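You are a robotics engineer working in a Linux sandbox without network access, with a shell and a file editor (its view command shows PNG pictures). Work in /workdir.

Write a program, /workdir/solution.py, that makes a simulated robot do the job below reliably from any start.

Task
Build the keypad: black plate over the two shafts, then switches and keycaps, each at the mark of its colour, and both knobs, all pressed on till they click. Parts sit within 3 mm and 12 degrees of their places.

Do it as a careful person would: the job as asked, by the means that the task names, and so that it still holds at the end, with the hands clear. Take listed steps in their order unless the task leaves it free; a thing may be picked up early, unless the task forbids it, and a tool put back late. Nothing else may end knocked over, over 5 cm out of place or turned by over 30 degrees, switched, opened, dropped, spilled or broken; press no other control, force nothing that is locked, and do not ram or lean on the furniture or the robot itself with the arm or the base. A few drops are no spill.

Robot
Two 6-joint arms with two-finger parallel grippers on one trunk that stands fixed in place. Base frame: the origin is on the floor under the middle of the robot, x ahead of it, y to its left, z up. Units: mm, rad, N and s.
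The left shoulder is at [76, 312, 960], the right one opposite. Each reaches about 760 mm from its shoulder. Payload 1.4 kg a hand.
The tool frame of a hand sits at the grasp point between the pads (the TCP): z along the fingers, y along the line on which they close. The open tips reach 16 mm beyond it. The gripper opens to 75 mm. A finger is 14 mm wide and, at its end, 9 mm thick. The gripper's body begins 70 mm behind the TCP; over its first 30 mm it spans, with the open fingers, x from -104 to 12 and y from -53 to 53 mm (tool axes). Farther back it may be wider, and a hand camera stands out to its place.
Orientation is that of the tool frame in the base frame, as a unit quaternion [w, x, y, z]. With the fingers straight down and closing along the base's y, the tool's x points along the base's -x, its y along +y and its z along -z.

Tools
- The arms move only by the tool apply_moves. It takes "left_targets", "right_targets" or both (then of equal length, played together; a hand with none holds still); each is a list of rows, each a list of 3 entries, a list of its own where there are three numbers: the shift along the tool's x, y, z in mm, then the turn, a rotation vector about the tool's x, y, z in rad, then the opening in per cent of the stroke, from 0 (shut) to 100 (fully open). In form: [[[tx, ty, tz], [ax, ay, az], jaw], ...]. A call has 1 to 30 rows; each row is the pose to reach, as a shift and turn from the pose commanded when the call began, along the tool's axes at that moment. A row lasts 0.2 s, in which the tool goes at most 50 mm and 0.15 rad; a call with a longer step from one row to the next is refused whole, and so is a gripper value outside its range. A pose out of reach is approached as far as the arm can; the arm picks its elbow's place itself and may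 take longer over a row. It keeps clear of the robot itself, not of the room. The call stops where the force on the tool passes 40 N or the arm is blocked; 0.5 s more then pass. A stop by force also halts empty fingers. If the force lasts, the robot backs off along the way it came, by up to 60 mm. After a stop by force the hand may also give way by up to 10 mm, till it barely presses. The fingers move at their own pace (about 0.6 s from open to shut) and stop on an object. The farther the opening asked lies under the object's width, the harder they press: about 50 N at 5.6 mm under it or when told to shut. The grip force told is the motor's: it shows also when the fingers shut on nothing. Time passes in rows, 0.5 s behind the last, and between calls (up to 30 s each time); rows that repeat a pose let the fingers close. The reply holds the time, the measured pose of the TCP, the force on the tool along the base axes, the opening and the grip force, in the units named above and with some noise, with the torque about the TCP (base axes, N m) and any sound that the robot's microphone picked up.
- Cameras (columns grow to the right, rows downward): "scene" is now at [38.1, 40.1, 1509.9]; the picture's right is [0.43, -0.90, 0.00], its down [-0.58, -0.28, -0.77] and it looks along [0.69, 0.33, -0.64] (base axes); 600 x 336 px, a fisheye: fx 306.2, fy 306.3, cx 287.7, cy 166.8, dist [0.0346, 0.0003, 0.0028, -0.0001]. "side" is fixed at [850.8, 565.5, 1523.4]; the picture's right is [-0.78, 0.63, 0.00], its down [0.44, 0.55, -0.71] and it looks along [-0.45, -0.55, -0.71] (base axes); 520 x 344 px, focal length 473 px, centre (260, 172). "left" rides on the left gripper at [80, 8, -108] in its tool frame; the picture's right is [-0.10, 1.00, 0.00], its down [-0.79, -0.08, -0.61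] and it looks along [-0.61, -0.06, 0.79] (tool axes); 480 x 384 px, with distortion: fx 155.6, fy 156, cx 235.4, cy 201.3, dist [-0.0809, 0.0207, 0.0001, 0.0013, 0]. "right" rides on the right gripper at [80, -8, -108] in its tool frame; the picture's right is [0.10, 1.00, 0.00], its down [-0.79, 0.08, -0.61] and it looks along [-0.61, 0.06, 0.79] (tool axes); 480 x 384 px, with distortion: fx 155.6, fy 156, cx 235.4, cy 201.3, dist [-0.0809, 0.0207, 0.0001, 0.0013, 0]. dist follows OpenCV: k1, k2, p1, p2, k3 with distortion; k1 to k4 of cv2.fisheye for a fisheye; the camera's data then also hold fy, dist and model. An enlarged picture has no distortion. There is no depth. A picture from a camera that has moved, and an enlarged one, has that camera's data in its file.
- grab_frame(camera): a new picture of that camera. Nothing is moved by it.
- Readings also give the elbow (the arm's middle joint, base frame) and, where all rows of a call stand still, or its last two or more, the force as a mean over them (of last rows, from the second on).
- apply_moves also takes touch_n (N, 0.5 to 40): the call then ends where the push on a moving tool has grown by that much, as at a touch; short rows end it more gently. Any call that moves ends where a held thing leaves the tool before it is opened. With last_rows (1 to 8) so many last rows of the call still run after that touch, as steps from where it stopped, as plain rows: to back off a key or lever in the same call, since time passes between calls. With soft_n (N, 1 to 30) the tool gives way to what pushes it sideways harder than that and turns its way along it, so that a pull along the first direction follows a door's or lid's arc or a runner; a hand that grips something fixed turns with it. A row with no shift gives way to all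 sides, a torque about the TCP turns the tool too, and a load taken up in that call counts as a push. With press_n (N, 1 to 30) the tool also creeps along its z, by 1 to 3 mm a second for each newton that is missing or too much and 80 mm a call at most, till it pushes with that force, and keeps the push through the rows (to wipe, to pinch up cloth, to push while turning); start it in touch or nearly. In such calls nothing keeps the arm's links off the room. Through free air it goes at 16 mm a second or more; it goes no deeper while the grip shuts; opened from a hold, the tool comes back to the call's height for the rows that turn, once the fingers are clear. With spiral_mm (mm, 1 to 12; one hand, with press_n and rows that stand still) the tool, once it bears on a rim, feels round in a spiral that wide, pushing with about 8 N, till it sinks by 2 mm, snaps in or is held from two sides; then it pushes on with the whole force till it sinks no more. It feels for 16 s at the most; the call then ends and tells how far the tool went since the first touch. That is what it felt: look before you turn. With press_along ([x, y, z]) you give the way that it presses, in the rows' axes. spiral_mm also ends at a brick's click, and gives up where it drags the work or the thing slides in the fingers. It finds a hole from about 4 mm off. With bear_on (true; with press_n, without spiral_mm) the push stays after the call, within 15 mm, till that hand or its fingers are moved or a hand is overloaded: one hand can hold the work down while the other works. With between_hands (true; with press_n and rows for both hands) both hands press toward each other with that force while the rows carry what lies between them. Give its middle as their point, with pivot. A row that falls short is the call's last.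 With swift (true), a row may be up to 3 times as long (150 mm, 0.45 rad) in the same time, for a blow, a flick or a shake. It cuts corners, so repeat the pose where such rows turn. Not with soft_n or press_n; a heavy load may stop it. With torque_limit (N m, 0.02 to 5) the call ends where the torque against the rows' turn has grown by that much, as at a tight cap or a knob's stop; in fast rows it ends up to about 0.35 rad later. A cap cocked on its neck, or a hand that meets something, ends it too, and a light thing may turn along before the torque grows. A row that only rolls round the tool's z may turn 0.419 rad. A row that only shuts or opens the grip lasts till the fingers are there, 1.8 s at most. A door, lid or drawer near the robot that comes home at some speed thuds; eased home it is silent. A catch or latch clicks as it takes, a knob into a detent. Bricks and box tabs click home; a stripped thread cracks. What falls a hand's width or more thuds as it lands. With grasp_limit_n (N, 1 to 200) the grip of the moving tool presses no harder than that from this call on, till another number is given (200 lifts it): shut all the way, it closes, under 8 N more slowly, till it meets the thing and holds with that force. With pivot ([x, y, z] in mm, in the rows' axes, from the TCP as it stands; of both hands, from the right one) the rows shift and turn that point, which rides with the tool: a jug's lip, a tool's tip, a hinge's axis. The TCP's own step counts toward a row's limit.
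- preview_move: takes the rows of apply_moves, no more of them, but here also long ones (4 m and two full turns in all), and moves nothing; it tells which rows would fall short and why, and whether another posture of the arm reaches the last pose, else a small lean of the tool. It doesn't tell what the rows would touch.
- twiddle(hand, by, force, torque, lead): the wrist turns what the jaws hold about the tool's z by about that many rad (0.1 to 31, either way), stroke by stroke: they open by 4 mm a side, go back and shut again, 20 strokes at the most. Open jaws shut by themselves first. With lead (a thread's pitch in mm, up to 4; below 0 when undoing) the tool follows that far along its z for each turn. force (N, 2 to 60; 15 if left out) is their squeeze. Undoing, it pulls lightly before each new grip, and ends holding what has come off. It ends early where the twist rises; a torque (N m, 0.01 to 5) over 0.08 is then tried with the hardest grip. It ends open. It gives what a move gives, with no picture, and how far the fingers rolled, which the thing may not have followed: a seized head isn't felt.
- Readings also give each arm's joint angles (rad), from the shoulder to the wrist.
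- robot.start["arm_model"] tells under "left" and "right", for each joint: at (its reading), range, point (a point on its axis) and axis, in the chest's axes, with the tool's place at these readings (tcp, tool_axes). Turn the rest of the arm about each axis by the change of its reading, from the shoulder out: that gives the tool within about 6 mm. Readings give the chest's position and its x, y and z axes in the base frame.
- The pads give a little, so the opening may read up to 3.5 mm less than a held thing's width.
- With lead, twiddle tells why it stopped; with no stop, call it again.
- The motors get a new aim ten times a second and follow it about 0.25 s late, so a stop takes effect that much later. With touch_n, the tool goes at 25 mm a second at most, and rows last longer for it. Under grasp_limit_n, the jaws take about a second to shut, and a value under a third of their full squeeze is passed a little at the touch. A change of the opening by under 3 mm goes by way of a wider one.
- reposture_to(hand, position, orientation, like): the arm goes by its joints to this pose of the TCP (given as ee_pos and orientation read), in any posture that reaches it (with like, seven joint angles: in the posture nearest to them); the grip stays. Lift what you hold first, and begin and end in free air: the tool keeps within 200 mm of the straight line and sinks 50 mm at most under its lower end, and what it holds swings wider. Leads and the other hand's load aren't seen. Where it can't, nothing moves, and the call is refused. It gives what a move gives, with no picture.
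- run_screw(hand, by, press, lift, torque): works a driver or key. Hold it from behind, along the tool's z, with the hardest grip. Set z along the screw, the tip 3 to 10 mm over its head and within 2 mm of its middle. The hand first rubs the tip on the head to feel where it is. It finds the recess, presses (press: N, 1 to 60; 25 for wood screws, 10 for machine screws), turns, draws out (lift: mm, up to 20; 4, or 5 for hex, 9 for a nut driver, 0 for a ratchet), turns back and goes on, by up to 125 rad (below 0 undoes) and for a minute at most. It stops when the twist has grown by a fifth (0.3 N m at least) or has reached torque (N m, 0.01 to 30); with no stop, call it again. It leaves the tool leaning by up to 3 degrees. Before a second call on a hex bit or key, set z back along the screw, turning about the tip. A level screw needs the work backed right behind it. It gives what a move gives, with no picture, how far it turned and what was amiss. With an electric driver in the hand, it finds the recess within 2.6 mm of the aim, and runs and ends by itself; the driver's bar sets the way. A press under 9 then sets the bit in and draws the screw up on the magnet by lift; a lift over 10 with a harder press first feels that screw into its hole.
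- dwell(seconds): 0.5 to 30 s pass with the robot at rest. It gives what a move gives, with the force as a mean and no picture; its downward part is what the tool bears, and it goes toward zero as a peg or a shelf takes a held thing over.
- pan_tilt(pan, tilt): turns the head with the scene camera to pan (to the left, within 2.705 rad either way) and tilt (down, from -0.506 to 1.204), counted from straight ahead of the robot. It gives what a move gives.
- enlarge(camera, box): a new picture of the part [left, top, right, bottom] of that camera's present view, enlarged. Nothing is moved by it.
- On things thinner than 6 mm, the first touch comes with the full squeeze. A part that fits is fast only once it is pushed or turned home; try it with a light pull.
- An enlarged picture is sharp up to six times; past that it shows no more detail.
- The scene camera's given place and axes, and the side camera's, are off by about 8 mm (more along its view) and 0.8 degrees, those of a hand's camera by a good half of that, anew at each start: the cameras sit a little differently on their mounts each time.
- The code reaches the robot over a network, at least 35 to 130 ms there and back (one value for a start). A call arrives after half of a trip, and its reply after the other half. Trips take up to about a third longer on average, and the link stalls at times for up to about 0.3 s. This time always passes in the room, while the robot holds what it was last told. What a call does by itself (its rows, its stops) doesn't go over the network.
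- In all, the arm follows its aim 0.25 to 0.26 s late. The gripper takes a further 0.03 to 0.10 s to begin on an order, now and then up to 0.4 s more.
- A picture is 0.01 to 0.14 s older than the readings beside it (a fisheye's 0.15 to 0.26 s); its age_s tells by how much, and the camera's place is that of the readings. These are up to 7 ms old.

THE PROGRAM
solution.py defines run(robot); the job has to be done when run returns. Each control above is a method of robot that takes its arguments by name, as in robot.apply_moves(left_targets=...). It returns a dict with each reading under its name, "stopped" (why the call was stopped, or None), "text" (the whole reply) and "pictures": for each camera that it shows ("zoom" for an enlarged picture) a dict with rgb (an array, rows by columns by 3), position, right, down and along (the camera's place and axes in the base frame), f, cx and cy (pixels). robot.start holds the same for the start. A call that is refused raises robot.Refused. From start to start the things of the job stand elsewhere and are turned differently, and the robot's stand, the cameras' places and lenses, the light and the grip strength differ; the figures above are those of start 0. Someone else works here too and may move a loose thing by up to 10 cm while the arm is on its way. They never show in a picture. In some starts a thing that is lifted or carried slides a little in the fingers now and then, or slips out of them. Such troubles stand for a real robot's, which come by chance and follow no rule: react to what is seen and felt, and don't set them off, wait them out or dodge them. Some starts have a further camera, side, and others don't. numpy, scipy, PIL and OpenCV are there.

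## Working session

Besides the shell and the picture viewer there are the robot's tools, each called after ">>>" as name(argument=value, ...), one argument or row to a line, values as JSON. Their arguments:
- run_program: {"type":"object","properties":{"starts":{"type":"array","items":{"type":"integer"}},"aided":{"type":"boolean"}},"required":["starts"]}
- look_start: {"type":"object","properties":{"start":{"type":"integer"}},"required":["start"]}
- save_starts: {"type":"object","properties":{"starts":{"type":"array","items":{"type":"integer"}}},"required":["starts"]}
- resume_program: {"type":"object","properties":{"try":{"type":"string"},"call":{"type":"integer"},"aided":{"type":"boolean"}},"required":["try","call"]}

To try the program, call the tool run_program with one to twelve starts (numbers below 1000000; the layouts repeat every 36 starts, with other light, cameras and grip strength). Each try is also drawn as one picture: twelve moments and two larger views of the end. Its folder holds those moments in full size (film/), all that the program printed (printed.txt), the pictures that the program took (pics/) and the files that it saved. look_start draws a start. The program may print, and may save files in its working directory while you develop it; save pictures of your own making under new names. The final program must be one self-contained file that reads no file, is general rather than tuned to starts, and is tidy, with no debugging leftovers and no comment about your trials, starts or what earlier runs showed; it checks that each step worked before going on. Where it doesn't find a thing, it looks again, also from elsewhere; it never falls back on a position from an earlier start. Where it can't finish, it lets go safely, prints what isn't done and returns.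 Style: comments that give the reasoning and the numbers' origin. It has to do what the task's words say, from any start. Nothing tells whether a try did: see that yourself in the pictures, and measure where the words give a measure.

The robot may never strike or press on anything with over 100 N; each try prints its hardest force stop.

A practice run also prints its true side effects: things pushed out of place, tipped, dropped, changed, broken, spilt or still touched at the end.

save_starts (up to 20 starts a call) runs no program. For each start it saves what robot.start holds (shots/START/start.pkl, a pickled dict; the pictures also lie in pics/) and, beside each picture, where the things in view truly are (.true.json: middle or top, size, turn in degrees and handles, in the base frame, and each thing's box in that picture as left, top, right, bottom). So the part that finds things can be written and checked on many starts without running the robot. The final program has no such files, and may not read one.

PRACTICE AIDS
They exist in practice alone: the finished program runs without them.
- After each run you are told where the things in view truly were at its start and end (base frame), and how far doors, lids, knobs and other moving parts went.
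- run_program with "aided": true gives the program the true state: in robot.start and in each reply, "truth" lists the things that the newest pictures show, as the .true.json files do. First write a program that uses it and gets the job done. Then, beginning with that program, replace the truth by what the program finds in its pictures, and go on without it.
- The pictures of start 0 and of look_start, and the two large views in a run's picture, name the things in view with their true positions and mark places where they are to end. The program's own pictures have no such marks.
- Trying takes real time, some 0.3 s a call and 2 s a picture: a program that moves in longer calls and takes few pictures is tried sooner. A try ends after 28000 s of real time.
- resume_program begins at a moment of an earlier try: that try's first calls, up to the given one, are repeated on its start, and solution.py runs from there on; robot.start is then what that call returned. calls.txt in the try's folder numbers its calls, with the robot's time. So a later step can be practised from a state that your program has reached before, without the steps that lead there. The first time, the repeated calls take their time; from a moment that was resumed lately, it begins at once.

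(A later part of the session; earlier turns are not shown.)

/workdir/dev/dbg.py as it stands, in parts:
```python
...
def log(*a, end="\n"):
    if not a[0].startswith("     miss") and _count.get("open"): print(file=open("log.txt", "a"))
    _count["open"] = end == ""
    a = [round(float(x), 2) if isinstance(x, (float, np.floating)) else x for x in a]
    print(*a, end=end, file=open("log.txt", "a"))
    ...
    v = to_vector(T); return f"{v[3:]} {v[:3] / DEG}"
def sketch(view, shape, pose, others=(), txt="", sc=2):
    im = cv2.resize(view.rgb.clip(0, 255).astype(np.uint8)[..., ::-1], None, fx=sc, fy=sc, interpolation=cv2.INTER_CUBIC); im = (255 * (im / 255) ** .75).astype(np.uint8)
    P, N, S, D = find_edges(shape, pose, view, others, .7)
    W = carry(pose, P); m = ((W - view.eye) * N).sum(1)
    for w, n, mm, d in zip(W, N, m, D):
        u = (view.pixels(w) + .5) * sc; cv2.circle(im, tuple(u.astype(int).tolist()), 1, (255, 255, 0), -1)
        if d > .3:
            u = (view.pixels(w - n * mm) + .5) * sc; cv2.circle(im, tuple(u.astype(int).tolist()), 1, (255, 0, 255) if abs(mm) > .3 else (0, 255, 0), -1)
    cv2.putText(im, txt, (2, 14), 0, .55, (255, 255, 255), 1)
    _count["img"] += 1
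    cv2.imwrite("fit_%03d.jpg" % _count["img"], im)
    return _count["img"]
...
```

```bash
cd /workdir && cat > dev/lg.sh <<'E'
#!/bin/bash
# lg.sh run from-regex to-regex [nth]
awk -v a="$2" -v b="$3" -v n="${4:-1}" '$0~a{if(!f&&++c==n)f=1} f{print} f&&$0~b&&++k>0{exit}' /workdir/runs/$1/log.txt | sed -e 's/np.float64//g' -e 's/  */ /g' -e 's/\[ /[/g' -e 's/ \]/]/g' | cut -c1-${W:-150}
E
chmod +x dev/lg.sh; dev/lg.sh 018_start33 "^tips" "plan red switch" | grep -v "^found\|^ call" | head -90
```

```text
tips [-4.89 1.67 -5.92] [0.05 -0.02 -0.44] 1.0 1
case lost [453.85 -9.39 779.74] [-4.06 -0.9 -91.69] 0.5 2
case [453.17 -23.29 781.3] [-5.01 -0.36 -91.81] 0.5 3
cal [0. -0.48 -0.35 -3.4 0.68 0.92] [469.67 -5.73 786.87] -92.65 [-0.01 -0.13 0.02] 0.11 0.04
case [468.96 -5.93 782.52] [-0.24 0.8 -92.72] 0.99 4
cal [-0.09 0.11 -0.54 -4.09 0.92 -0.26] [472.87 -5.04 781.68] -91.63 [-0.01 0.04 -0.01] 1.34 0.13
case [473.18 -7.64 782.39] [-0.48 -0.22 -91.73] 1.0 5
cal [-0.09 0.03 -0.48 -4.41 0.81 -0.41] [474.23 -5.26 782.53] -91.51 [-0.18 0.34 -0.] 1.24 0.17
case [473.99 -3.85 783.85] [0.32 0.51 -91.32] 0.99 6
cal [-0.08 0.07 -0.53 -4.53 0.73 -0.2] [474.71 -4.77 782.89] -91.67 [-0.14 0.48 -0.] 1.33 0.18
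case [474.77 -5.33 782.19] [0.41 -0.45 -91.95] 0.98 7
cal [-0.07 0.17 -0.65 -4.5 0.73 -0.16] [474.73 -4.62 782.44] -91.72 [-0.14 0.48 -0.01] 1.22 0.22
case [475.58 -5.19 781.67] [0.76 0.12 -91.87] 0.97 8
cal [-0.07 0.25 -0.68 -4.52 0.7 -0.15] [474.84 -4.81 781.83] -91.76 [-0.15 0.48 0.] 1.14 0.23
map 9
plan plate right 15.0 0.53 seat 0.51 [0. 0. 0.] [0. 0. 180.]
spot plate [359.69 -35.11 773.97] [-0.33 0.61 88.76] off [-0.55 -0.91 1.06] [(0.98)] 10
part plate [359.99 -34.18 772.75] [-0.21 0.23 88.68] moved [0.93 -0.28 -1.23] [0.01 0.28 -0.09] 0.91 11
 take error -1.36 2.65 -20.08
part plate [360.35 -34.72 772.69] [-0.18 0.15 88.61] moved [-0.53 -0.37 -0.06] [-0.02 0.21 -0.07] 0.9 12
 take error 1.1 -0.39 -2.05
part plate [360.54 -34.13 772.58] [-0.1 0.14 88.55] moved [0.6 -0.17 -0.11] [0.02 0.16 -0.06] 0.88 13
 take error 0.09 0.69 0.66
held0 [2.48 0. 16.54] [0. -164.76 0.03]
case [475.96 -5.23 782.31] [0.3 0.11 -91.82] 1.0 14
part plate [476.4 -4.08 811.16] [0.42 0.44 87.93] moved [0.6 0.41 0.67] [0.51 0.04 -0.1] 0.91 15
case [476.11 -6.12 782.52] [-0.19 0.83 -91.91] 0.93 16
case [475.98 -4.9 781.83] [0.18 -0.07 -91.82] 1.0 17
 MISS plate [-1.54 0.29 3.8] [0.92 -0.16 0.19]
case [474.63 -3.71 782.33] [0.12 -0.01 -91.64] 1.0 18
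 MISS plate [-2.3 -1.04 0.51] [0.24 -0.03 -0.14]
case [474.61 -2.71 782.06] [0.13 -0.02 -91.57] 1.0 19
 MISS plate [-1.96 0.54 3.66] [0.5 0.12 -0.28]
case [474.66 -4.34 782.14] [-0.31 0.99 -91.7] 0.89 20
 MISS plate [2.23 -0.21 4.78] [-1.12 0.19 0.12]
case [475.99 -5.79 782.3] [-0.36 0.94 -91.88] 0.93 21
 MISS plate [3.34 1.02 10.11] [-0.35 0.01 0.17]
case [476.14 -6.36 782.16] [-0.36 1.13 -91.92] 0.9 22
 MISS plate [1.09 0.67 4.08] [-0.52 0.13 0.15]
case [475.15 -4.62 781.54] [0.1 0. -91.8] 1.0 23
 TOUCH plate [-3.1 -0.55 15.25] [0.93 -0.49 -0.09]
part plate [476.42 -7.62 807.69] [0.89 1.19 88.11] moved [0.79 0.08 0.68] [0.04 0.38 -0.07] 0.87 24
case [476.13 -4.16 782.1] [0.05 0.16 -91.77] 0.98 25
case [474.26 -3.14 782.] [0.02 0.06 -91.55] 0.97 26
 MISS plate [-1.92 -2.36 7.2] [0.39 -0.27 -0.16]
case [474.57 -4.87 782.18] [-0.37 1.09 -91.69] 0.91 27
 MISS plate [1.64 1.56 2.11] [-0.88 0.29 0.09]
case [475.57 -4.4 782.28] [0.16 0.04 -91.8] 0.98 28
 MISS plate [-0.09 2.52 5.91] [0.66 0.04 0.08]
case [475.65 -6.01 782.23] [-0.34 0.98 -91.91] 0.92 29
 MISS plate [4.17 -1.13 7.41] [-1.12 -0.23 0.17]
case [475.8 -4.84 782.05] [0.05 0.03 -91.86] 0.98 30
 MISS plate [-0.47 -0.75 7.31] [0.4 -0.3 -0.11]
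case [475.25 -4.18 781.98] [0.07 0.07 -91.74] 1.0 31
 MISS plate [-1.15 0.05 4.82] [0.44 -0.19 -0.14]
case [474.71 -3.95 781.46] [0.11 -0.04 -91.71] 0.97 32
 TOUCH plate [-1.31 -0.65 4.36] [0.09 -0.3 -0.22]
case [474.74 -4.01 781.46] [0.09 -0.02 -91.73] 0.97 33
 ON plate [-1.26 -0.63 4.37] [0.07 -0.3 -0.2] clicks 0
case lost [475.3 -4.28 782.55] [0.64 -0.52 -91.75] 0.72 34
SETBACK plate the case is not where it was
map 35
plan plate right 15.0 0.53 seat 0.51 [0. 0. 0.] [0. 0. 180.]
spot plate [476.02 -5.61 787.06] [0.15 -0.02 87.93] off [1.62 0.64 -1.2] [(0.8)] 36
part plate [475.95 -5.95 786.67] [-0.02 0.02 87.87] moved [-0.35 0.06 -0.39] [-0. 0.03 -0.06] 0.87 37
 take error 3.16 -1.24 -22.25
part plate [475.98 -6.06 786.28] [0.01 0.01 87.84] moved [-0.11 -0.03 -0.39] [0.01 -0. -0.03] 0.85 38
 take error 1.0 0.33 0.11
held0 [3.42 0. 16.85] [0.01 -165.03 0.09]
case [475.07 -4.73 783.01] [0.1 0.54 -91.75] 0.97 39
part plate [474.52 -4.68 814.37] [0.77 0.35 88.04] moved [0.64 0.56 0.69] [0.5 -0.13 -0.16] 0.89 40
case [475.49 -4.98 782.48] [-0.3 0.97 -91.76] 0.93 41
case [475.76 -5.54 782.01] [-0.29 0.88 -91.84] 0.9 42
 MISS plate [1.24 1.17 7.64] [0.09 0.01 0.12]
case [475.9 -5.79 782.27] [-0.31 0.93 -91.89] 0.9 43
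 MISS plate [1.92 -0.41 4.26] [-0.24 -0.13 0.3]
case [476.26 -6.06 782.25] [-0.28 1.02 -91.94] 0.91 44
 MISS plate [-0.2 1.91 1.63] [0.33 0.2 0.12]
case [476.33 -5.93 782.31] [-0.35 1.08 -91.89] 0.91 45
 MISS plate [-0.23 1.83 1.68] [0.2 0.18 0.13]
case [476.41 -6.03 782.4] [-0.34 1.11 -91.94] 0.9 46
 MISS plate [0.65 0.77 4.93] [0.07 0.08 0.]
case [476.26 -6.54 782.52] [-0.28 1.1 -91.94] 0.91 47
 MISS plate [-0.16 0.49 3.24] [0.06 0.06 0.]
case [475.66 -4.67 781.62] [0.11 0.01 -91.82] 0.96 48
 TOUCH plate [-1.1 -1.85 4.24] [0.56 -0.86 -0.15]
case [475.66 -4.62 781.61] [0.13 -0.02 -91.82] 0.95 49
 ON plate [-1.14 -1.86 4.26] [0.59 -0.87 -0.15] clicks 0
case lost [476.17 -4.74 783.13] [1.31 -1.17 -91.88] 0.75 50
case [476.17 -4.74 783.13] [1.32 -1.17 -91.88] 0.75 51
```

```bash
cd /workdir/runs/018_start33; sed -i 's/txt="", sc=2/txt="", sc=1/' ../../dev/dbg.py; python3 - <<'E'
import cv2,numpy as np
ims=[cv2.resize(cv2.imread('fit_%03d.jpg'%k),(640,512),interpolation=cv2.INTER_AREA) for k in (2,20,23,34)]
cv2.imwrite('/tmp/a.png',np.vstack([np.hstack(ims[:2]),np.hstack(ims[2:])]))
E
```

```text
(no output)
```

View /tmp/a.png

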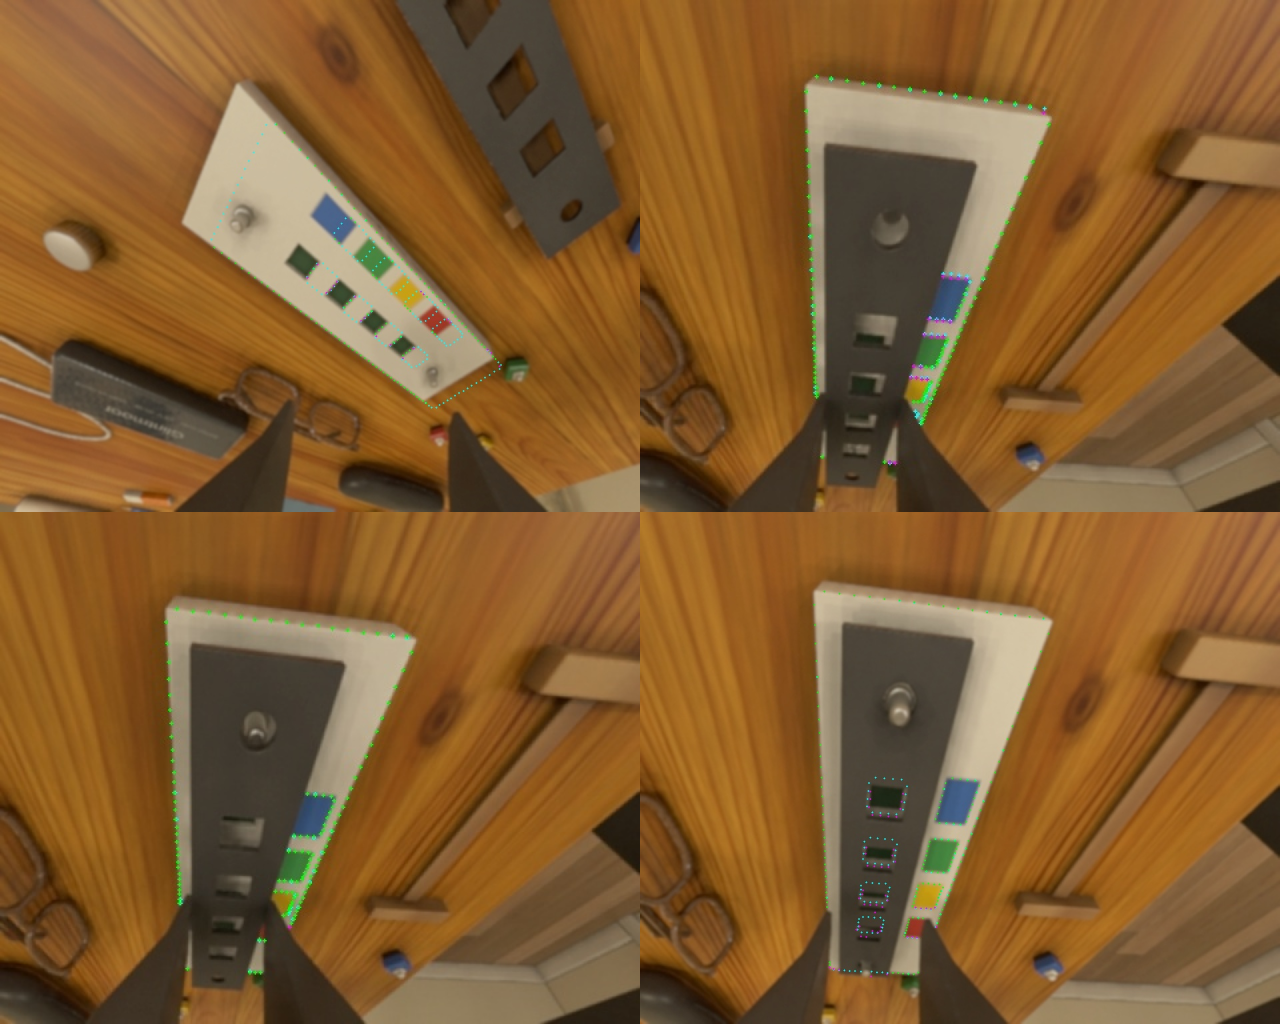

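```bash
cd /workdir; for r in runs/018*; do echo $r; grep "TOUCH plate\|CHECK plate\|SETBACK plate" $r/log.txt | sed -e 's/  */ /g' | cut -c1-90; done; dev/lg.sh 018_start5 "^held0" "^SETBACK" | grep -v "^ call" | tail -n +3 | head -60
```

```text
runs/018_start33
 TOUCH plate [-3.1 -0.55 15.25] [ 0.93 -0.49 -0.09]
 TOUCH plate [-1.31 -0.65 4.36] [ 0.09 -0.3 -0.22]
SETBACK plate the case is not where it was
 TOUCH plate [-1.1 -1.85 4.24] [ 0.56 -0.86 -0.15]
 CHECK plate [-1.35 -2.04 3.82] [2.21 0.17 0.02] 0.93 True
 CHECK plate [-1.06 -1.91 3.65] [1.34 0.45 0.06] 0.88 True
 CHECK plate [-1.04 -1.96 3.77] [1.17 0.38 0.03] 0.88 True
SETBACK plate the plate does not sit in its place
SETBACK plate the fingers do not get round the plate
runs/018_start34
 TOUCH plate [-0.11 2.9 9.49] [0.75 0.13 0.72]
 CHECK plate [0.02 2.06 0.97] [0.08 2.17 1.29] 0.42 True
 CHECK plate [-0.07 2.37 8.25] [-0.06 -3.3 1.68] 0.81 True
 CHECK plate [-0.18 1.95 9.27] [-0.07 -4.25 1.56] 0.92 True
SETBACK plate the plate does not sit in its place
 TOUCH plate [-0.34 0.13 1.69] [-0.24 -0.18 -0.2 ]
 CHECK plate [ 0.85 0.25 -0.01] [-0.59 0.37 -0.19] 0.89 True
 CHECK plate [0.77 0.44 0.32] [-0.56 0.37 -0.2 ] 0.9 True
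runs/018_start4
 TOUCH plate [0.47 1.33 4.8 ] [-0.03 -0.37 0.17]
 CHECK plate [-0.28 -0.03 4.88] [0.49 0.47 0.09] 0.86 True
 CHECK plate [ 0.73 -0.53 0.24] [ 0.22 0.31 -0.05] 0.92 True
runs/018_start5
SETBACK plate the plate does not go on
SETBACK plate the case is not where it was
 TOUCH plate [ 0.55 0.14 -0.25] [-0. -0.04 -0.15]
 CHECK plate [ 0.51 0.03 -0.36] [ 0.39 0.13 -0.09] 0.91 True
 CHECK plate [ 0.25 0.13 -0.44] [ 0.04 0.29 -0.06] 0.91 True
runs/018_start6
 TOUCH plate [-0.53 1.98 2.94] [-0.24 -0.76 -0.02]
 CHECK plate [-0.09 0.11 0.58] [ 0.22 0.27 -0.01] 0.88 True
 CHECK plate [-0.31 0.21 0.52] [ 0. 0.08 -0. ] 0.8 True
runs/018_start7
 TOUCH plate [0.92 0.97 4.16] [ 0.35 -0.44 -0.51]
 CHECK plate [0.8 0.5 2.45] [ 0.08 1.98 -0.74] 0.84 True
 CHECK plate [0.9 1.1 2.53] [ 0.06 1.98 -0.77] 0.83 True
 CHECK plate [1.12 0.99 2.37] [ 0.11 2.08 -0.74] 0.83 True
SETBACK plate the plate does not sit in its place
 TOUCH plate [-1.48 1.86 4.59] [-0.56 -0.48 0.18]
 CHECK plate [-0.35 1.26 4.58] [ 0.11 0.44 -0.1 ] 0.92 True
 CHECK plate [-0.43 1.67 4.69] [-0.08 0.47 -0.03] 0.89 True
 CHECK plate [-0.42 1.55 4.89] [-0.13 0.48 -0.02] 0.89 True
SETBACK plate the plate does not sit in its place
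 TOUCH plate [ 0.69 0.27 -0.5 ] [-0.02 -0.17 -0.11]
 CHECK plate [ 0.28 0.36 -0.42] [ 0.05 0.2 -0.06] 0.83 True
 CHECK plate [ 0.63 0.26 -0.39] [ 0.17 0.37 -0.11] 0.78 True
case [543.29 -20.75 790.11] [-1.26 -0.39 -135.64] 0.23 13
part plate [526.35 -22.3 823.71] [0.77 0.36 45.41] moved [-1.07 0.39 0.7] [0.82 0.38 0.15] 0.93 14
case lost [544.85 -21.53 791.42] [0.03 0.01 -135.45] 0.04 15
case [558.45 -14.03 779.82] [-0.25 -0.45 -135.53] 0.04 16
case [558.68 -13.68 780.9] [-0.7 -0.85 -135.61] 0.98 17
 MISS plate [-32.65 15.57 16.86] [1.55 0.54 0.87]
case [558.34 -13.94 779.94] [-0.5 -0.67 -135.54] 0.97 18
 MISS plate [-33.37 14.84 9.81] [1.54 1.33 0.73]
case [557.99 -13.91 781.73] [-0.6 -0.66 -135.58] 0.99 19
 MISS plate [-31.27 13.84 7.95] [1.38 0.89 0.73]
case [558.57 -14.19 781.73] [-0.02 -0.2 -135.41] 0.96 20
 MISS plate [-32.94 14.32 0.19] [1.39 2.14 0.53]
case [558.53 -14.18 780.82] [-0.3 -0.26 -135.61] 0.96 21
 MISS plate [-27.39 12.29 12.34] [0.73 0.24 0.51]
case [558.11 -14.05 781.02] [-0.2 0.23 -135.44] 0.98 22
 MISS plate [-27.47 12.42 10.86] [0.44 0.58 0.33]
part plate [530.55 -24.43 807.92] [-0.14 0.53 44.82] moved [0.14 -0.1 0.33] [-0.55 -0.03 -0.03] 0.93 23
case [558.34 -14.13 780.93] [-0.2 -0. -135.53] 0.98 24
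case [558.29 -14.32 780.83] [-0.15 0.02 -135.47] 0.99 25
 MISS plate [-25.56 10.46 10.1] [-0.07 0.06 0.3]
case [558.33 -14.13 780.99] [-0.08 -0.06 -135.48] 0.98 26
 MISS plate [-24.95 9.68 7.89] [-0.03 0.01 0.27]
case [558.44 -14.21 781.1] [-0.02 -0.05 -135.49] 0.89 27
 MISS plate [-22.8 8.94 8.04] [-0.14 -0.41 0.26]
case [558.31 -14.19 781.02] [-0.12 -0.01 -135.48] 0.98 28
 MISS plate [-24.23 8.34 6.5] [-0.13 -0.15 0.24]
case [558.34 -14.13 780.99] [-0.14 0.04 -135.47] 0.98 29
 MISS plate [-24.29 8.32 6.52] [-0.17 -0.15 0.23]
case [558.45 -14.11 780.77] [-0.16 -0.02 -135.49] 0.98 30
 MISS plate [-23.72 8.12 6.62] [-0.16 -0.29 0.24]
part plate [535.83 -24.94 803.52] [0.43 0.04 44.75] moved [0.08 -0.15 0.6] [0.52 0.03 -0.06] 0.87 31
case [558.39 -14.1 780.88] [-0.14 -0.02 -135.48] 0.98 32
case [558.37 -14.07 780.84] [-0.14 0.01 -135.47] 0.98 33
 MISS plate [-23.73 8.07 6.73] [0.35 -0.23 0.22]
case [558.16 -14.05 780.75] [-0.07 -0.05 -135.44] 0.97 34
 MISS plate [-23.06 7.78 6.78] [0.37 -0.37 0.21]
case [558.24 -14.24 780.85] [-0.07 -0.08 -135.45] 0.96 35
 MISS plate [-22.65 7.26 6.88] [0.36 -0.5 0.17]
case [558.43 -14.14 780.77] [-0.09 -0.1 -135.46] 0.96 36
 MISS plate [-20.25 6.09 7.11] [0.2 -1.04 0.11]
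case [558.43 -14.15 780.77] [-0.09 -0.08 -135.45] 0.95 37
 MISS plate [-20.25 6.1 7.1] [0.19 -1.03 0.11]
case [558.43 -14.19 780.79] [-0.07 -0.13 -135.45] 0.95 38
 MISS plate [-20.29 6.05 7.08] [0.23 -1.03 0.11]
part plate [539.79 -24.07 803.81] [0.38 -0.87 44.61] moved [0.25 -0.1 0.38] [-0.19 -0.01 -0.1] 0.89 39
case [558.44 -14.13 780.79] [-0.06 -0.15 -135.46] 0.95 40
case [558.23 -13.75 780.92] [-0.1 -0.15 -135.41] 0.96 41
 MISS plate [-22.24 5.22 6.48] [-0.17 -0.84 0.02]
case [558.19 -13.88 780.51] [-0.17 -0.11 -135.42] 0.97 42
 MISS plate [-22.23 5.2 6.56] [-0.15 -0.87 0.02]
case [558.17 -13.85 780.6] [-0.11 -0.2 -135.42] 0.96 43
 MISS plate [-22.21 5.12 6.6] [-0.07 -0.86 0.02]
case [558.14 -13.82 780.58] [-0.09 -0.26 -135.41] 0.98 44
 MISS plate [-22.19 5.06 6.64] [-0.02 -0.88 0.01]
case [558.24 -13.83 780.67] [-0.09 -0.29 -135.42] 0.98 45
 MISS plate [-22.17 5.04 6.66] [-0.01 -0.89 0.01]
case [558.2 -13.88 780.49] [-0.13 -0.28 -135.41] 0.98 46
 MISS plate [-22.19 4.98 6.74] [-0.03 -0.93 -0.]
part plate [539.76 -25. 803.33] [-0.06 -0.82 44.57] moved [0.16 -0.21 0.66] [-0.16 -0.05 -0.07] 0.89 47
case [558.16 -13.96 780.49] [-0.13 -0.22 -135.43] 0.98 48
```

```bash
cd /workdir; dev/lg.sh 018_start5 "^tips" "MISS" | grep -v "^found" | cut -c1-230| head -60; W=260 dev/lg.sh 018_start5 "MISS" "part plate" | grep call | head -4;  cd runs/018_start5; python3 - <<'E'
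import cv2,numpy as np
ims=[cv2.resize(cv2.imread('fit_%03d.jpg'%k),(480,384),interpolation=cv2.INTER_AREA) for k in (2,13,17,25)]
cv2.imwrite('/tmp/a.png',np.vstack([np.hstack(ims[:2]),np.hstack(ims[2:])]))
E
```

```text
tips [3.26 1.95 0.09] [-0.02 -0.02 0.26] 1.0 1
case [502.37 -24.48 784.6] [2.44 0.66 -136.64] 0.99 2
cal [0.04 0.72 0.34 0.76 0.14 -2.23] [495.42 -28.97 776.17] -134.32 [-0.02 0.1 -0.05] 0.18 0.04
 call right 7 at [508.91 -16.83 857.03] F [4. 3.1 -0.5] 74.7 t=32.6 miss [0.74 0.5 -4.25] [0.04 0.61 -0.37]
 call right 2 at [507.79 -17.11 848.49] F [2.2 1.8 1.6] 74.7 t=33.7 miss [-0.45 0.18 0.73] [0.08 -0.42 0.02]
case [495.36 -28.14 777.71] [0.53 0.52 -134.62] 0.99 3
cal [0.01 0.6 0.42 1.07 0.25 -2.72] [494.19 -29.88 777.23] -134.0 [0. 0.02 -0.07] 0.51 0.19
 call right 2 at [506.91 -18.94 863.5] F [3.6 2.7 -2.2] 74.7 t=35.4 miss [-0.3 -0.83 -4.3] [-0.01 -0.04 -0.07]
 call right 14 at [473.79 -35.63 875.27] F [-11.7 -7.7 -1.9] 74.7 t=39.0 miss [-0.74 2.97 7.55] [-0.54 0.05 -0.43]
case [494.47 -30.8 776.39] [0.05 -0.43 -133.91] 0.98 4
cal [-0.01 0.48 0.44 1.01 0.41 -2.81] [494.33 -29.6 777.94] -133.85 [0.06 0.19 -0.07] 0.91 0.2
 call right 25 at [475.48 -42.81 872.44] F [-1.5 -0.7 0.5] 74.7 t=45.9 miss [1.15 -4.15 -4.18] [-0.14 0.52 1.04]
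 call right 2 at [474.2 -38.87 866.1] F [4. 3.9 1.9] 74.7 t=47.0 miss [-0.17 -0.23 -1.7] [-0.17 0.1 -0.09]
case [493.08 -27.51 778.06] [-0.05 0.97 -133.63] 1.0 5
cal [0.01 0.38 0.4 0.98 0.18 -2.57] [494.71 -29.4 778.99] -134.04 [0.02 0.43 -0.06] 1.13 0.29
 call right 20 at [507.66 -15.39 867.85] F [3.1 3. 0.2] 74.7 t=52.8 miss [-0.59 1.9 0.41] [-0.25 -0.01 -0.36]
 call right 2 at [508.35 -15.17 856.48] F [-0.9 -0.2 0.4] 74.7 t=53.9 miss [0.02 2.06 8.8] [-0.51 -0.59 0.31]
case [494.64 -28.26 779.26] [0.67 0.04 -134.24] 1.0 6
cal [-0. 0.34 0.43 1.03 0.21 -2.71] [494.4 -29.48 779.23] -133.92 [-0. 0.41 -0.08] 1.01 0.27
 call right 13 at [509.01 -17.24 853.44] F [-3.1 -0.6 0.5] 74.7 t=58.1 miss [0.83 0.07 -3.93] [0.09 0.01 0.05]
 call right 2 at [508.07 -17.56 849.35] F [0.8 -0.5 0.2] 74.7 t=59.1 miss [-0.17 -0.28 1.58] [0.09 -0.1 -0.11]
case [494.87 -29.41 778.84] [0.47 0.5 -134.1] 1.0 7
cal [0. 0.34 0.44 1.02 0.18 -2.7] [494.43 -29.61 779.14] -133.96 [-0.01 0.42 -0.08] 1.05 0.28
map 8
plan plate right 15.0 0.53 seat 0.51 [0. 0. 0.] [0. 0. 180.]
 call right 6 at [369.55 35. 848.44] F [3.5 4.7 0.1] 45.2 t=67.7 miss [0.26 0.59 -5.74] [-0.57 0.4 -0.1]
spot plate [369.32 37.23 774.06] [-0.08 0.48 53.03] off [-1.33 1.18 2.47] [(0.95)] 9
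 call right 5 at [368.4 34.99 817.35] F [1.3 -0.1 0.9] 45.2 t=69.9 miss [0.28 -0.66 6.07] [-0.05 -0.24 0.21]
part plate [368.35 37.93 772.97] [-0.14 0.28 53.12] moved [-0.03 1.2 -1.09] [0. 0.3 0.09] 0.95 10
 take error -0.22 -1.77 -27.58
 call right 7 at [366.81 36.04 789.34] F [-0.4 -1. 3.] 45.2 t=72.3 miss [-0.29 -0.25 -0.89] [0.01 -0.1 0.14]
part plate [368.53 38.29 772.37] [-0.12 0.14 53.12] moved [0.39 0.07 -0.6] [-0.04 0.17 -0.01] 0.91 11
 take error -0.61 -0.68 -0.08
 call right 4 at [367.12 35.84 789.53] F [-0.9 -0.5 1.6] 35.0 t=74.3 
held0 [1.98 -0. 17.44] [-0. -164.82 -0.01]
 call right 5 at [363.85 33.79 843.77] F [-0.3 -0.6 -1.9] 35.0 t=76.0 miss [-3.19 -1.94 -10.55] [-0.13 1.34 -0.03]
 call right 6 at [494.02 -28.92 862.83] F [5.4 4.6 0.8] 35.0 t=77.9 miss [1.33 2.56 8.8] [0.31 -0.89 -0.04]
 call right 2 at [492.13 -31.72 846.06] F [0.4 1.4 -0.2] 35.0 t=78.9 miss [-0.47 -0.2 1.55] [0.14 0.17 -0.07]
case lost [492.64 -29.25 770.41] [0.93 0.27 -135.35] 0.23 12
case [543.29 -20.75 790.11] [-1.26 -0.39 -135.64] 0.23 13
 call right 8 at [525.43 -23.77 840.34] F [-6. -3. -0.9] 35.0 t=81.9 {'right hand out of reach, approached as far as the arm can': "row 5 (row 5: the 
part plate [526.35 -22.3 823.71] [0.77 0.36 45.41] moved [-1.07 0.39 0.7] [0.82 0.38 0.15] 0.93 14
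case lost [544.85 -21.53 791.42] [0.03 0.01 -135.45] 0.04 15
case [558.45 -14.03 779.82] [-0.25 -0.45 -135.53] 0.04 16
 call right 11 at [524.47 -25.93 834.38] F [-0.7 -0.7 0.6] 35.0 t=84.4 {'right hand out of reach, approached as far as the arm can': "row 2 (row 2: th
case [558.68 -13.68 780.9] [-0.7 -0.85 -135.61] 0.98 17
 MISS plate [-32.65 15.57 16.86] [1.55 0.54 0.87]
 call right 11 at [521.19 -28.83 823.23] F [0.1 0.5 -0.6] 35.0 t=85.7 {'right hand out of reach, approached as far as the arm can': "row 1 (row 1: the arm can't take that pose from this posture; short by 3.0 mm and 0.0 rad)"} miss [-36.08 -12.13 5.07] [-1.77 1
 call right 10 at [524.16 -27.67 824.06] F [-0.4 0.1 -2.5] 35.0 t=86.9 {'right hand out of reach, approached as far as the arm can': "row 1 (row 1: the arm can't take that pose from this posture; short by 3.0 mm and 0.0 rad)"} miss [-32.77 -10.7 2.44] [-1.59 1
 call right 10 at [523.38 -28.81 815.14] F [0.5 0.2 -3.8] 35.0 t=88.1 {'right hand out of reach, approached as far as the arm can': "row 2 (row 2: the arm can't take that pose from this posture; short by 5.0 mm and 0.0 rad)"} miss [-33.16 -11.88 -3.84] [-1.7 1
 call right 10 at [528.38 -26.76 826.64] F [0.8 0. -1.4] 35.0 t=89.5 {'right hand out of reach, approached as far as the arm can': "row 2 (row 2: the arm can't take that pose from this posture; short by 6.0 mm and 0.0 rad)"} miss [-28.69 -9.44 3.37] [-0.79 0.5
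```

View /tmp/a.png

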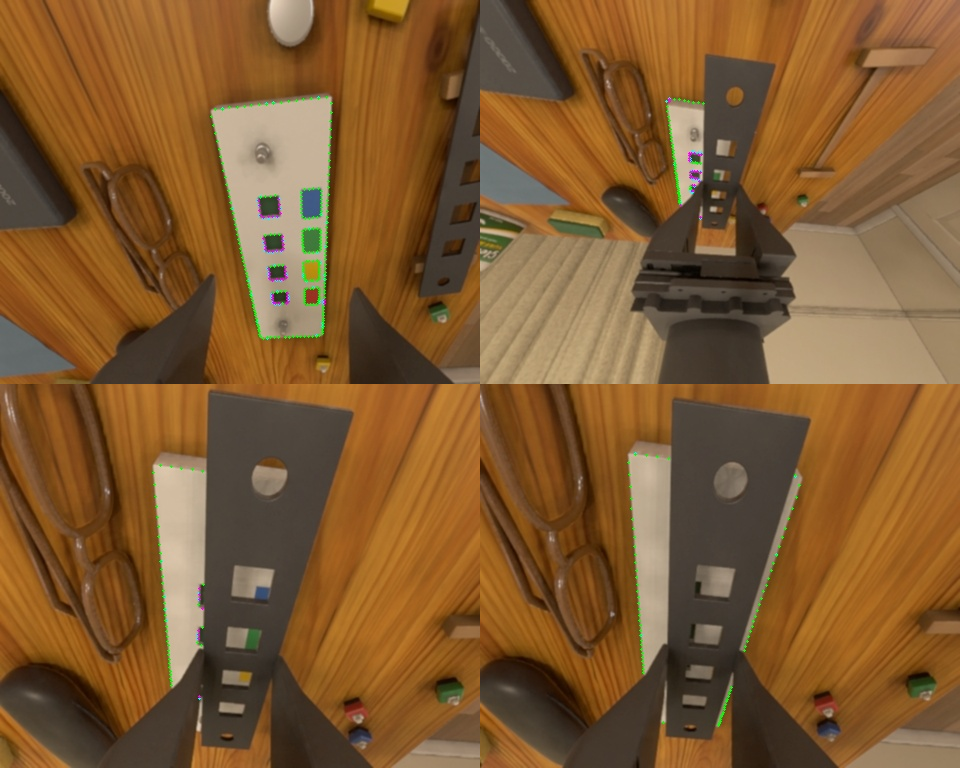

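```bash
cd /workdir; dev/lg.sh 018_start5 "^SETBACK" "plan red keycap" | grep -v "^ call\|MISS\|take error\|^ plate\|^case \[" | head -70; grep -c . runs/018_start5/log.txt; W=200 dev/lg.sh 018_start5 "^plan plate" "^SETBACK" 2 | grep -v "MISS\|take err" | head -40
```

```text
SETBACK plate the plate does not go on
found knob [390.17 -108.84 758.68] [0.06 0.17 86.48] 1.0
found knob [412.91 -239.3 758.88] [0.16 0.13 89.5] 1.0
found red keycap [297.4 -111.49 757.99] [-0.05 -0.12 128.98] 0.98
found green switch [438.74 139.16 758.4] [0.41 0.4 165.41] 0.96
found blue switch [520.13 166.63 759.34] [0.08 0.06 24.56] 0.93
found blue keycap [364.71 -146.77 757.86] [0.01 -0.45 156.04] 0.9
found green keycap [260.67 -180.96 758.06] [0.25 0.35 157.07] 0.89
found yellow switch [578.87 119.5 758.41] [0.05 0.28 37.8] 0.89
found plate [424.44 -167.65 760.21] [0.1 0.1 49.98] 0.87
found red switch [506.99 120.3 757.8] [-0.45 0.64 -179.51] 0.86
found yellow keycap [355.19 -78.61 755.71] [-0.07 -0.03 30.2] 0.82
map 80
plan plate right 28.0 1.25 seat 0.87 [0. 0. 0.] [0. 0. 180.]
spot plate [423.58 -168.6 758.14] [-0.21 0.53 50.2] off [-0.85 -0.94 -2.07] [(0.85)] 81
part plate [423.69 -169.12 758.08] [-0.27 0.38 50.03] moved [-0.33 -0.41 -0.06] [-0.08 0.45 -0.17] 0.84 82
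part plate [423.9 -169.6 757.88] [-0.33 0.39 49.88] moved [-0.24 -0.47 -0.2] [-0.13 0.48 -0.15] 0.87 83
held0 [5.54 0.01 17.17] [0.06 -152.08 0.25]
case lost [556. -11.38 779.26] [0.14 0.05 -135.31] 0.68 84
SETBACK plate the case is not where it was
found knob [390.18 -108.84 758.66] [0.06 0.17 85.29] 1.0
found knob [412.9 -239.29 758.9] [0.16 0.14 89.49] 1.0
found red keycap [297.4 -111.49 758.02] [-0.04 -0.12 129.01] 0.98
found green switch [438.85 139.2 758.22] [0.4 0.38 165.37] 0.96
found blue switch [520.11 166.63 759.35] [0.08 0.07 24.6] 0.93
found blue keycap [364.69 -146.77 757.9] [0.01 -0.45 156.01] 0.9
found yellow switch [578.88 119.5 758.41] [0.05 0.28 37.81] 0.88
found red switch [506.97 120.29 757.83] [-0.44 0.62 -179.56] 0.87
found plate [423.35 -167.62 760.02] [0.19 0.04 49.65] 0.86
found yellow keycap [355.24 -78.64 755.61] [-0.07 -0.03 30.17] 0.84
found green keycap [260.66 -180.9 758.15] [0.24 0.33 157.24] 0.82
map 85
plan plate right 28.0 1.26 seat 0.87 [0. 0. 0.] [0. 0. 180.]
spot plate [422.38 -168.69 758.29] [-0.21 0.62 49.83] off [-0.97 -1.07 -1.74] [(0.86)] 86
part plate [422.58 -169.14 757.83] [-0.2 0.42 49.62] moved [-0.21 -0.44 -0.45] [-0. 0.45 -0.2] 0.85 87
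part plate [422.52 -169.25 757.65] [-0.35 0.46 49.57] moved [-0.13 -0.02 -0.18] [-0.12 0.55 -0.05] 0.86 88
held0 [4.77 -0. 17.11] [-0.02 -152.02 -0.08]
part plate [554.99 -12.25 803.21] [-0.74 0.92 44.29] moved [0.01 -0.08 0.14] [-0.46 0.71 -0.43] 0.83 90
 TOUCH plate [0.55 0.14 -0.25] [-0. -0.04 -0.15]
 ON plate [0.56 0.14 -0.28] [0.08 -0.02 -0.14] clicks 0
part plate [552.72 -14.39 779.43] [-0.77 -0.23 44.51] moved [0.51 0.03 -0.36] [0.39 0.13 -0.09] 0.91 101
 CHECK plate [0.51 0.03 -0.36] [0.39 0.13 -0.09] 0.91 True
 TIPS [-2.28 1.39 3.32 -14.42 1.53 10.29]
part plate [552.6 -14.12 779.62] [-0.87 -0.14 44.57] moved [0.25 0.13 -0.44] [0.04 0.29 -0.06] 0.91 104
 CHECK plate [0.25 0.13 -0.44] [0.04 0.29 -0.06] 0.91 True
plan red switch left 33.0 1.34 seat 0.71 [-42. 0. -2.5] [0. 0. 90.]
tips [6.91 7.57 -14.32] [-0.01 -0.02 0.22] 0.32 105
case lost [560.19 -15.97 773.03] [-5.22 0.97 -136.43] 0.36 106
cal [-0.37 0.03 0.08 2.1 0.78 0.93] [553.64 -11.5 779.09] -135.4 [-0.09 0.07 0.04] 0.25 0.05
tips [8.97 7.56 -21.75] [-0.03 -0.02 0.37] 0.25 108
cal [-0.39 0. 0.45 1.79 0.89 1.14] [554.99 -11.11 777.01] -135.52 [-0.13 0.2 0.05] 1.19 0.27
tips [2.26 8.3 2.99] [0.01 -0.04 -0.17] 1.0 110
cal [-0.04 0.09 0.41 1.43 1.02 0.91] [554.06 -16.19 779.88] -135.24 [-0.08 0.48 0.04] 1.33 0.26
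cal [-0.06 0.07 0.43 1.25 1.26 1.03] [555.37 -15.82 780.45] -135.35 [0.19 0.51 -0.01] 1.69 0.4
cal [-0.07 0.07 0.45 1.22 1.29 1.03] [555.43 -15.88 780.24] -135.34 [0.21 0.54 -0.] 1.63 0.37
cal [-0.01 0.13 0.49 1.2 1.22 1.17] [555.4 -15.72 779.67] -135.42 [0.18 0.52 0.01] 1.68 0.35
plan red switch left 33.0 1.28 seat 0.65 [-42. 0. -2.5] [0. 0. 90.]
spot red switch [506.94 121.15 756.71] [0.14 -0.13 88.18] off [-0.02 0.86 -1.12] [(0.85)] 115
part red switch [506.86 121.49 757.54] [0.26 0.31 -91.96] moved [-0.33 -0.1 0.84] [-0.04 0.36 -0.14] 0.92 116
part red switch [506.78 121.25 757.41] [0.14 0.27 -92.02] moved [0.23 -0.07 -0.14] [-0.09 0.26 -0.06] 0.86 117
held0 [10.61 -0.04 23.99] [-0.08 -146.95 -0.27]
part red switch [585.59 11.73 799.18] [-0.2 -1.66 -44.97] moved [-0.57 -1.2 0.43] [0.26 -1.21 0.49] 0.83 119
 TOUCH red switch [1.09 -0.02 5.51] [0.1 -0.31 -0.24]
part red switch [584.7 14.38 795.13] [0.28 0.69 -45.19] moved [0.08 -0.77 0.51] [0.04 0.64 0.34] 0.79 124
 TOUCH red switch [7.43 1.81 6.59] [0.24 -1.51 0.1]
part red switch [585.97 13.34 792.62] [0.19 0.76 -45.04] moved [0.34 -0.88 0.52] [0.15 0.84 0.18] 0.79 129
 TOUCH red switch [7.86 1.95 6.61] [0.26 -2.19 0.14]
part red switch [585.07 14.73 790.36] [-0. 0.23 -44.91] moved [0.17 -0.77 0.44] [0.16 0.71 0.11] 0.8 134
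 TOUCH red switch [7.54 1.97 6.64] [0.26 -1.68 -0.13]
part red switch [583.63 15.09 788.77] [0.17 1.06 -45.3] moved [0.43 -0.84 0.73] [0.23 0.58 0.05] 0.76 141
1605
plan plate right 28.0 1.25 seat 0.87 [0. 0. 0.] [0. 0. 180.]
 call right 26 at [424.18 -173.92 1050.78] F [0.5 -0.5 0.5] 44.9 t=194.6 miss [2.28 -3.23 0.17] [0.27 0.3 0.66]
 call right 10 at [423.59 -170.12 845.72] F [0.4 -0.6 1.] 44.9 t=197.2 miss [1.62 0.59 3.12] [0.12 -0.09 -0.03]
spot plate [423.58 -168.6 758.14] [-0.21 0.53 50.2] off [-0.85 -0.94 -2.07] [(0.85)] 81
 call right 7 at [420.8 -170.6 794.06] F [0.5 0. 0.8] 44.9 t=200.0 miss [-0.23 1.09 -1.49] [0.04 -0.05 -0.02]
part plate [423.69 -169.12 758.08] [-0.27 0.38 50.03] moved [-0.33 -0.41 -0.06] [-0.08 0.45 -0.17] 0.84 82
 call right 5 at [421.1 -171.54 774.87] F [0.2 -0.1 1.2] 44.9 t=202.0 miss [-0.05 0.64 -0.64] [-0.04 0.13 -0.38]
part plate [423.9 -169.6 757.88] [-0.33 0.39 49.88] moved [-0.24 -0.47 -0.2] [-0.13 0.48 -0.15] 0.87 83
 call right 4 at [421.49 -171.91 774.44] F [-1.9 -0.1 2.2] 34.2 t=204.0 
held0 [5.54 0.01 17.17] [0.06 -152.08 0.25]
 call right 5 at [415.99 -173.47 847.93] F [2.2 0. -4.4] 34.2 t=205.7 miss [-5.4 -1.54 -6.35] [-0.56 0.79 0.14]
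 call right 9 at [559.28 -16.04 859.41] F [-5.9 -4. -1.5] 34.2 t=208.2 miss [3.1 -0.26 5.35] [-0.12 -0.74 -0.26]
 call right 2 at [554.69 -16.58 844.84] F [-14.9 -7.4 -1.8] 34.2 t=209.4 miss [-1.39 -0.71 -1.73] [-0.05 0.39 0.23]
case lost [556. -11.38 779.26] [0.14 0.05 -135.31] 0.68 84
SETBACK plate the case is not where it was
```

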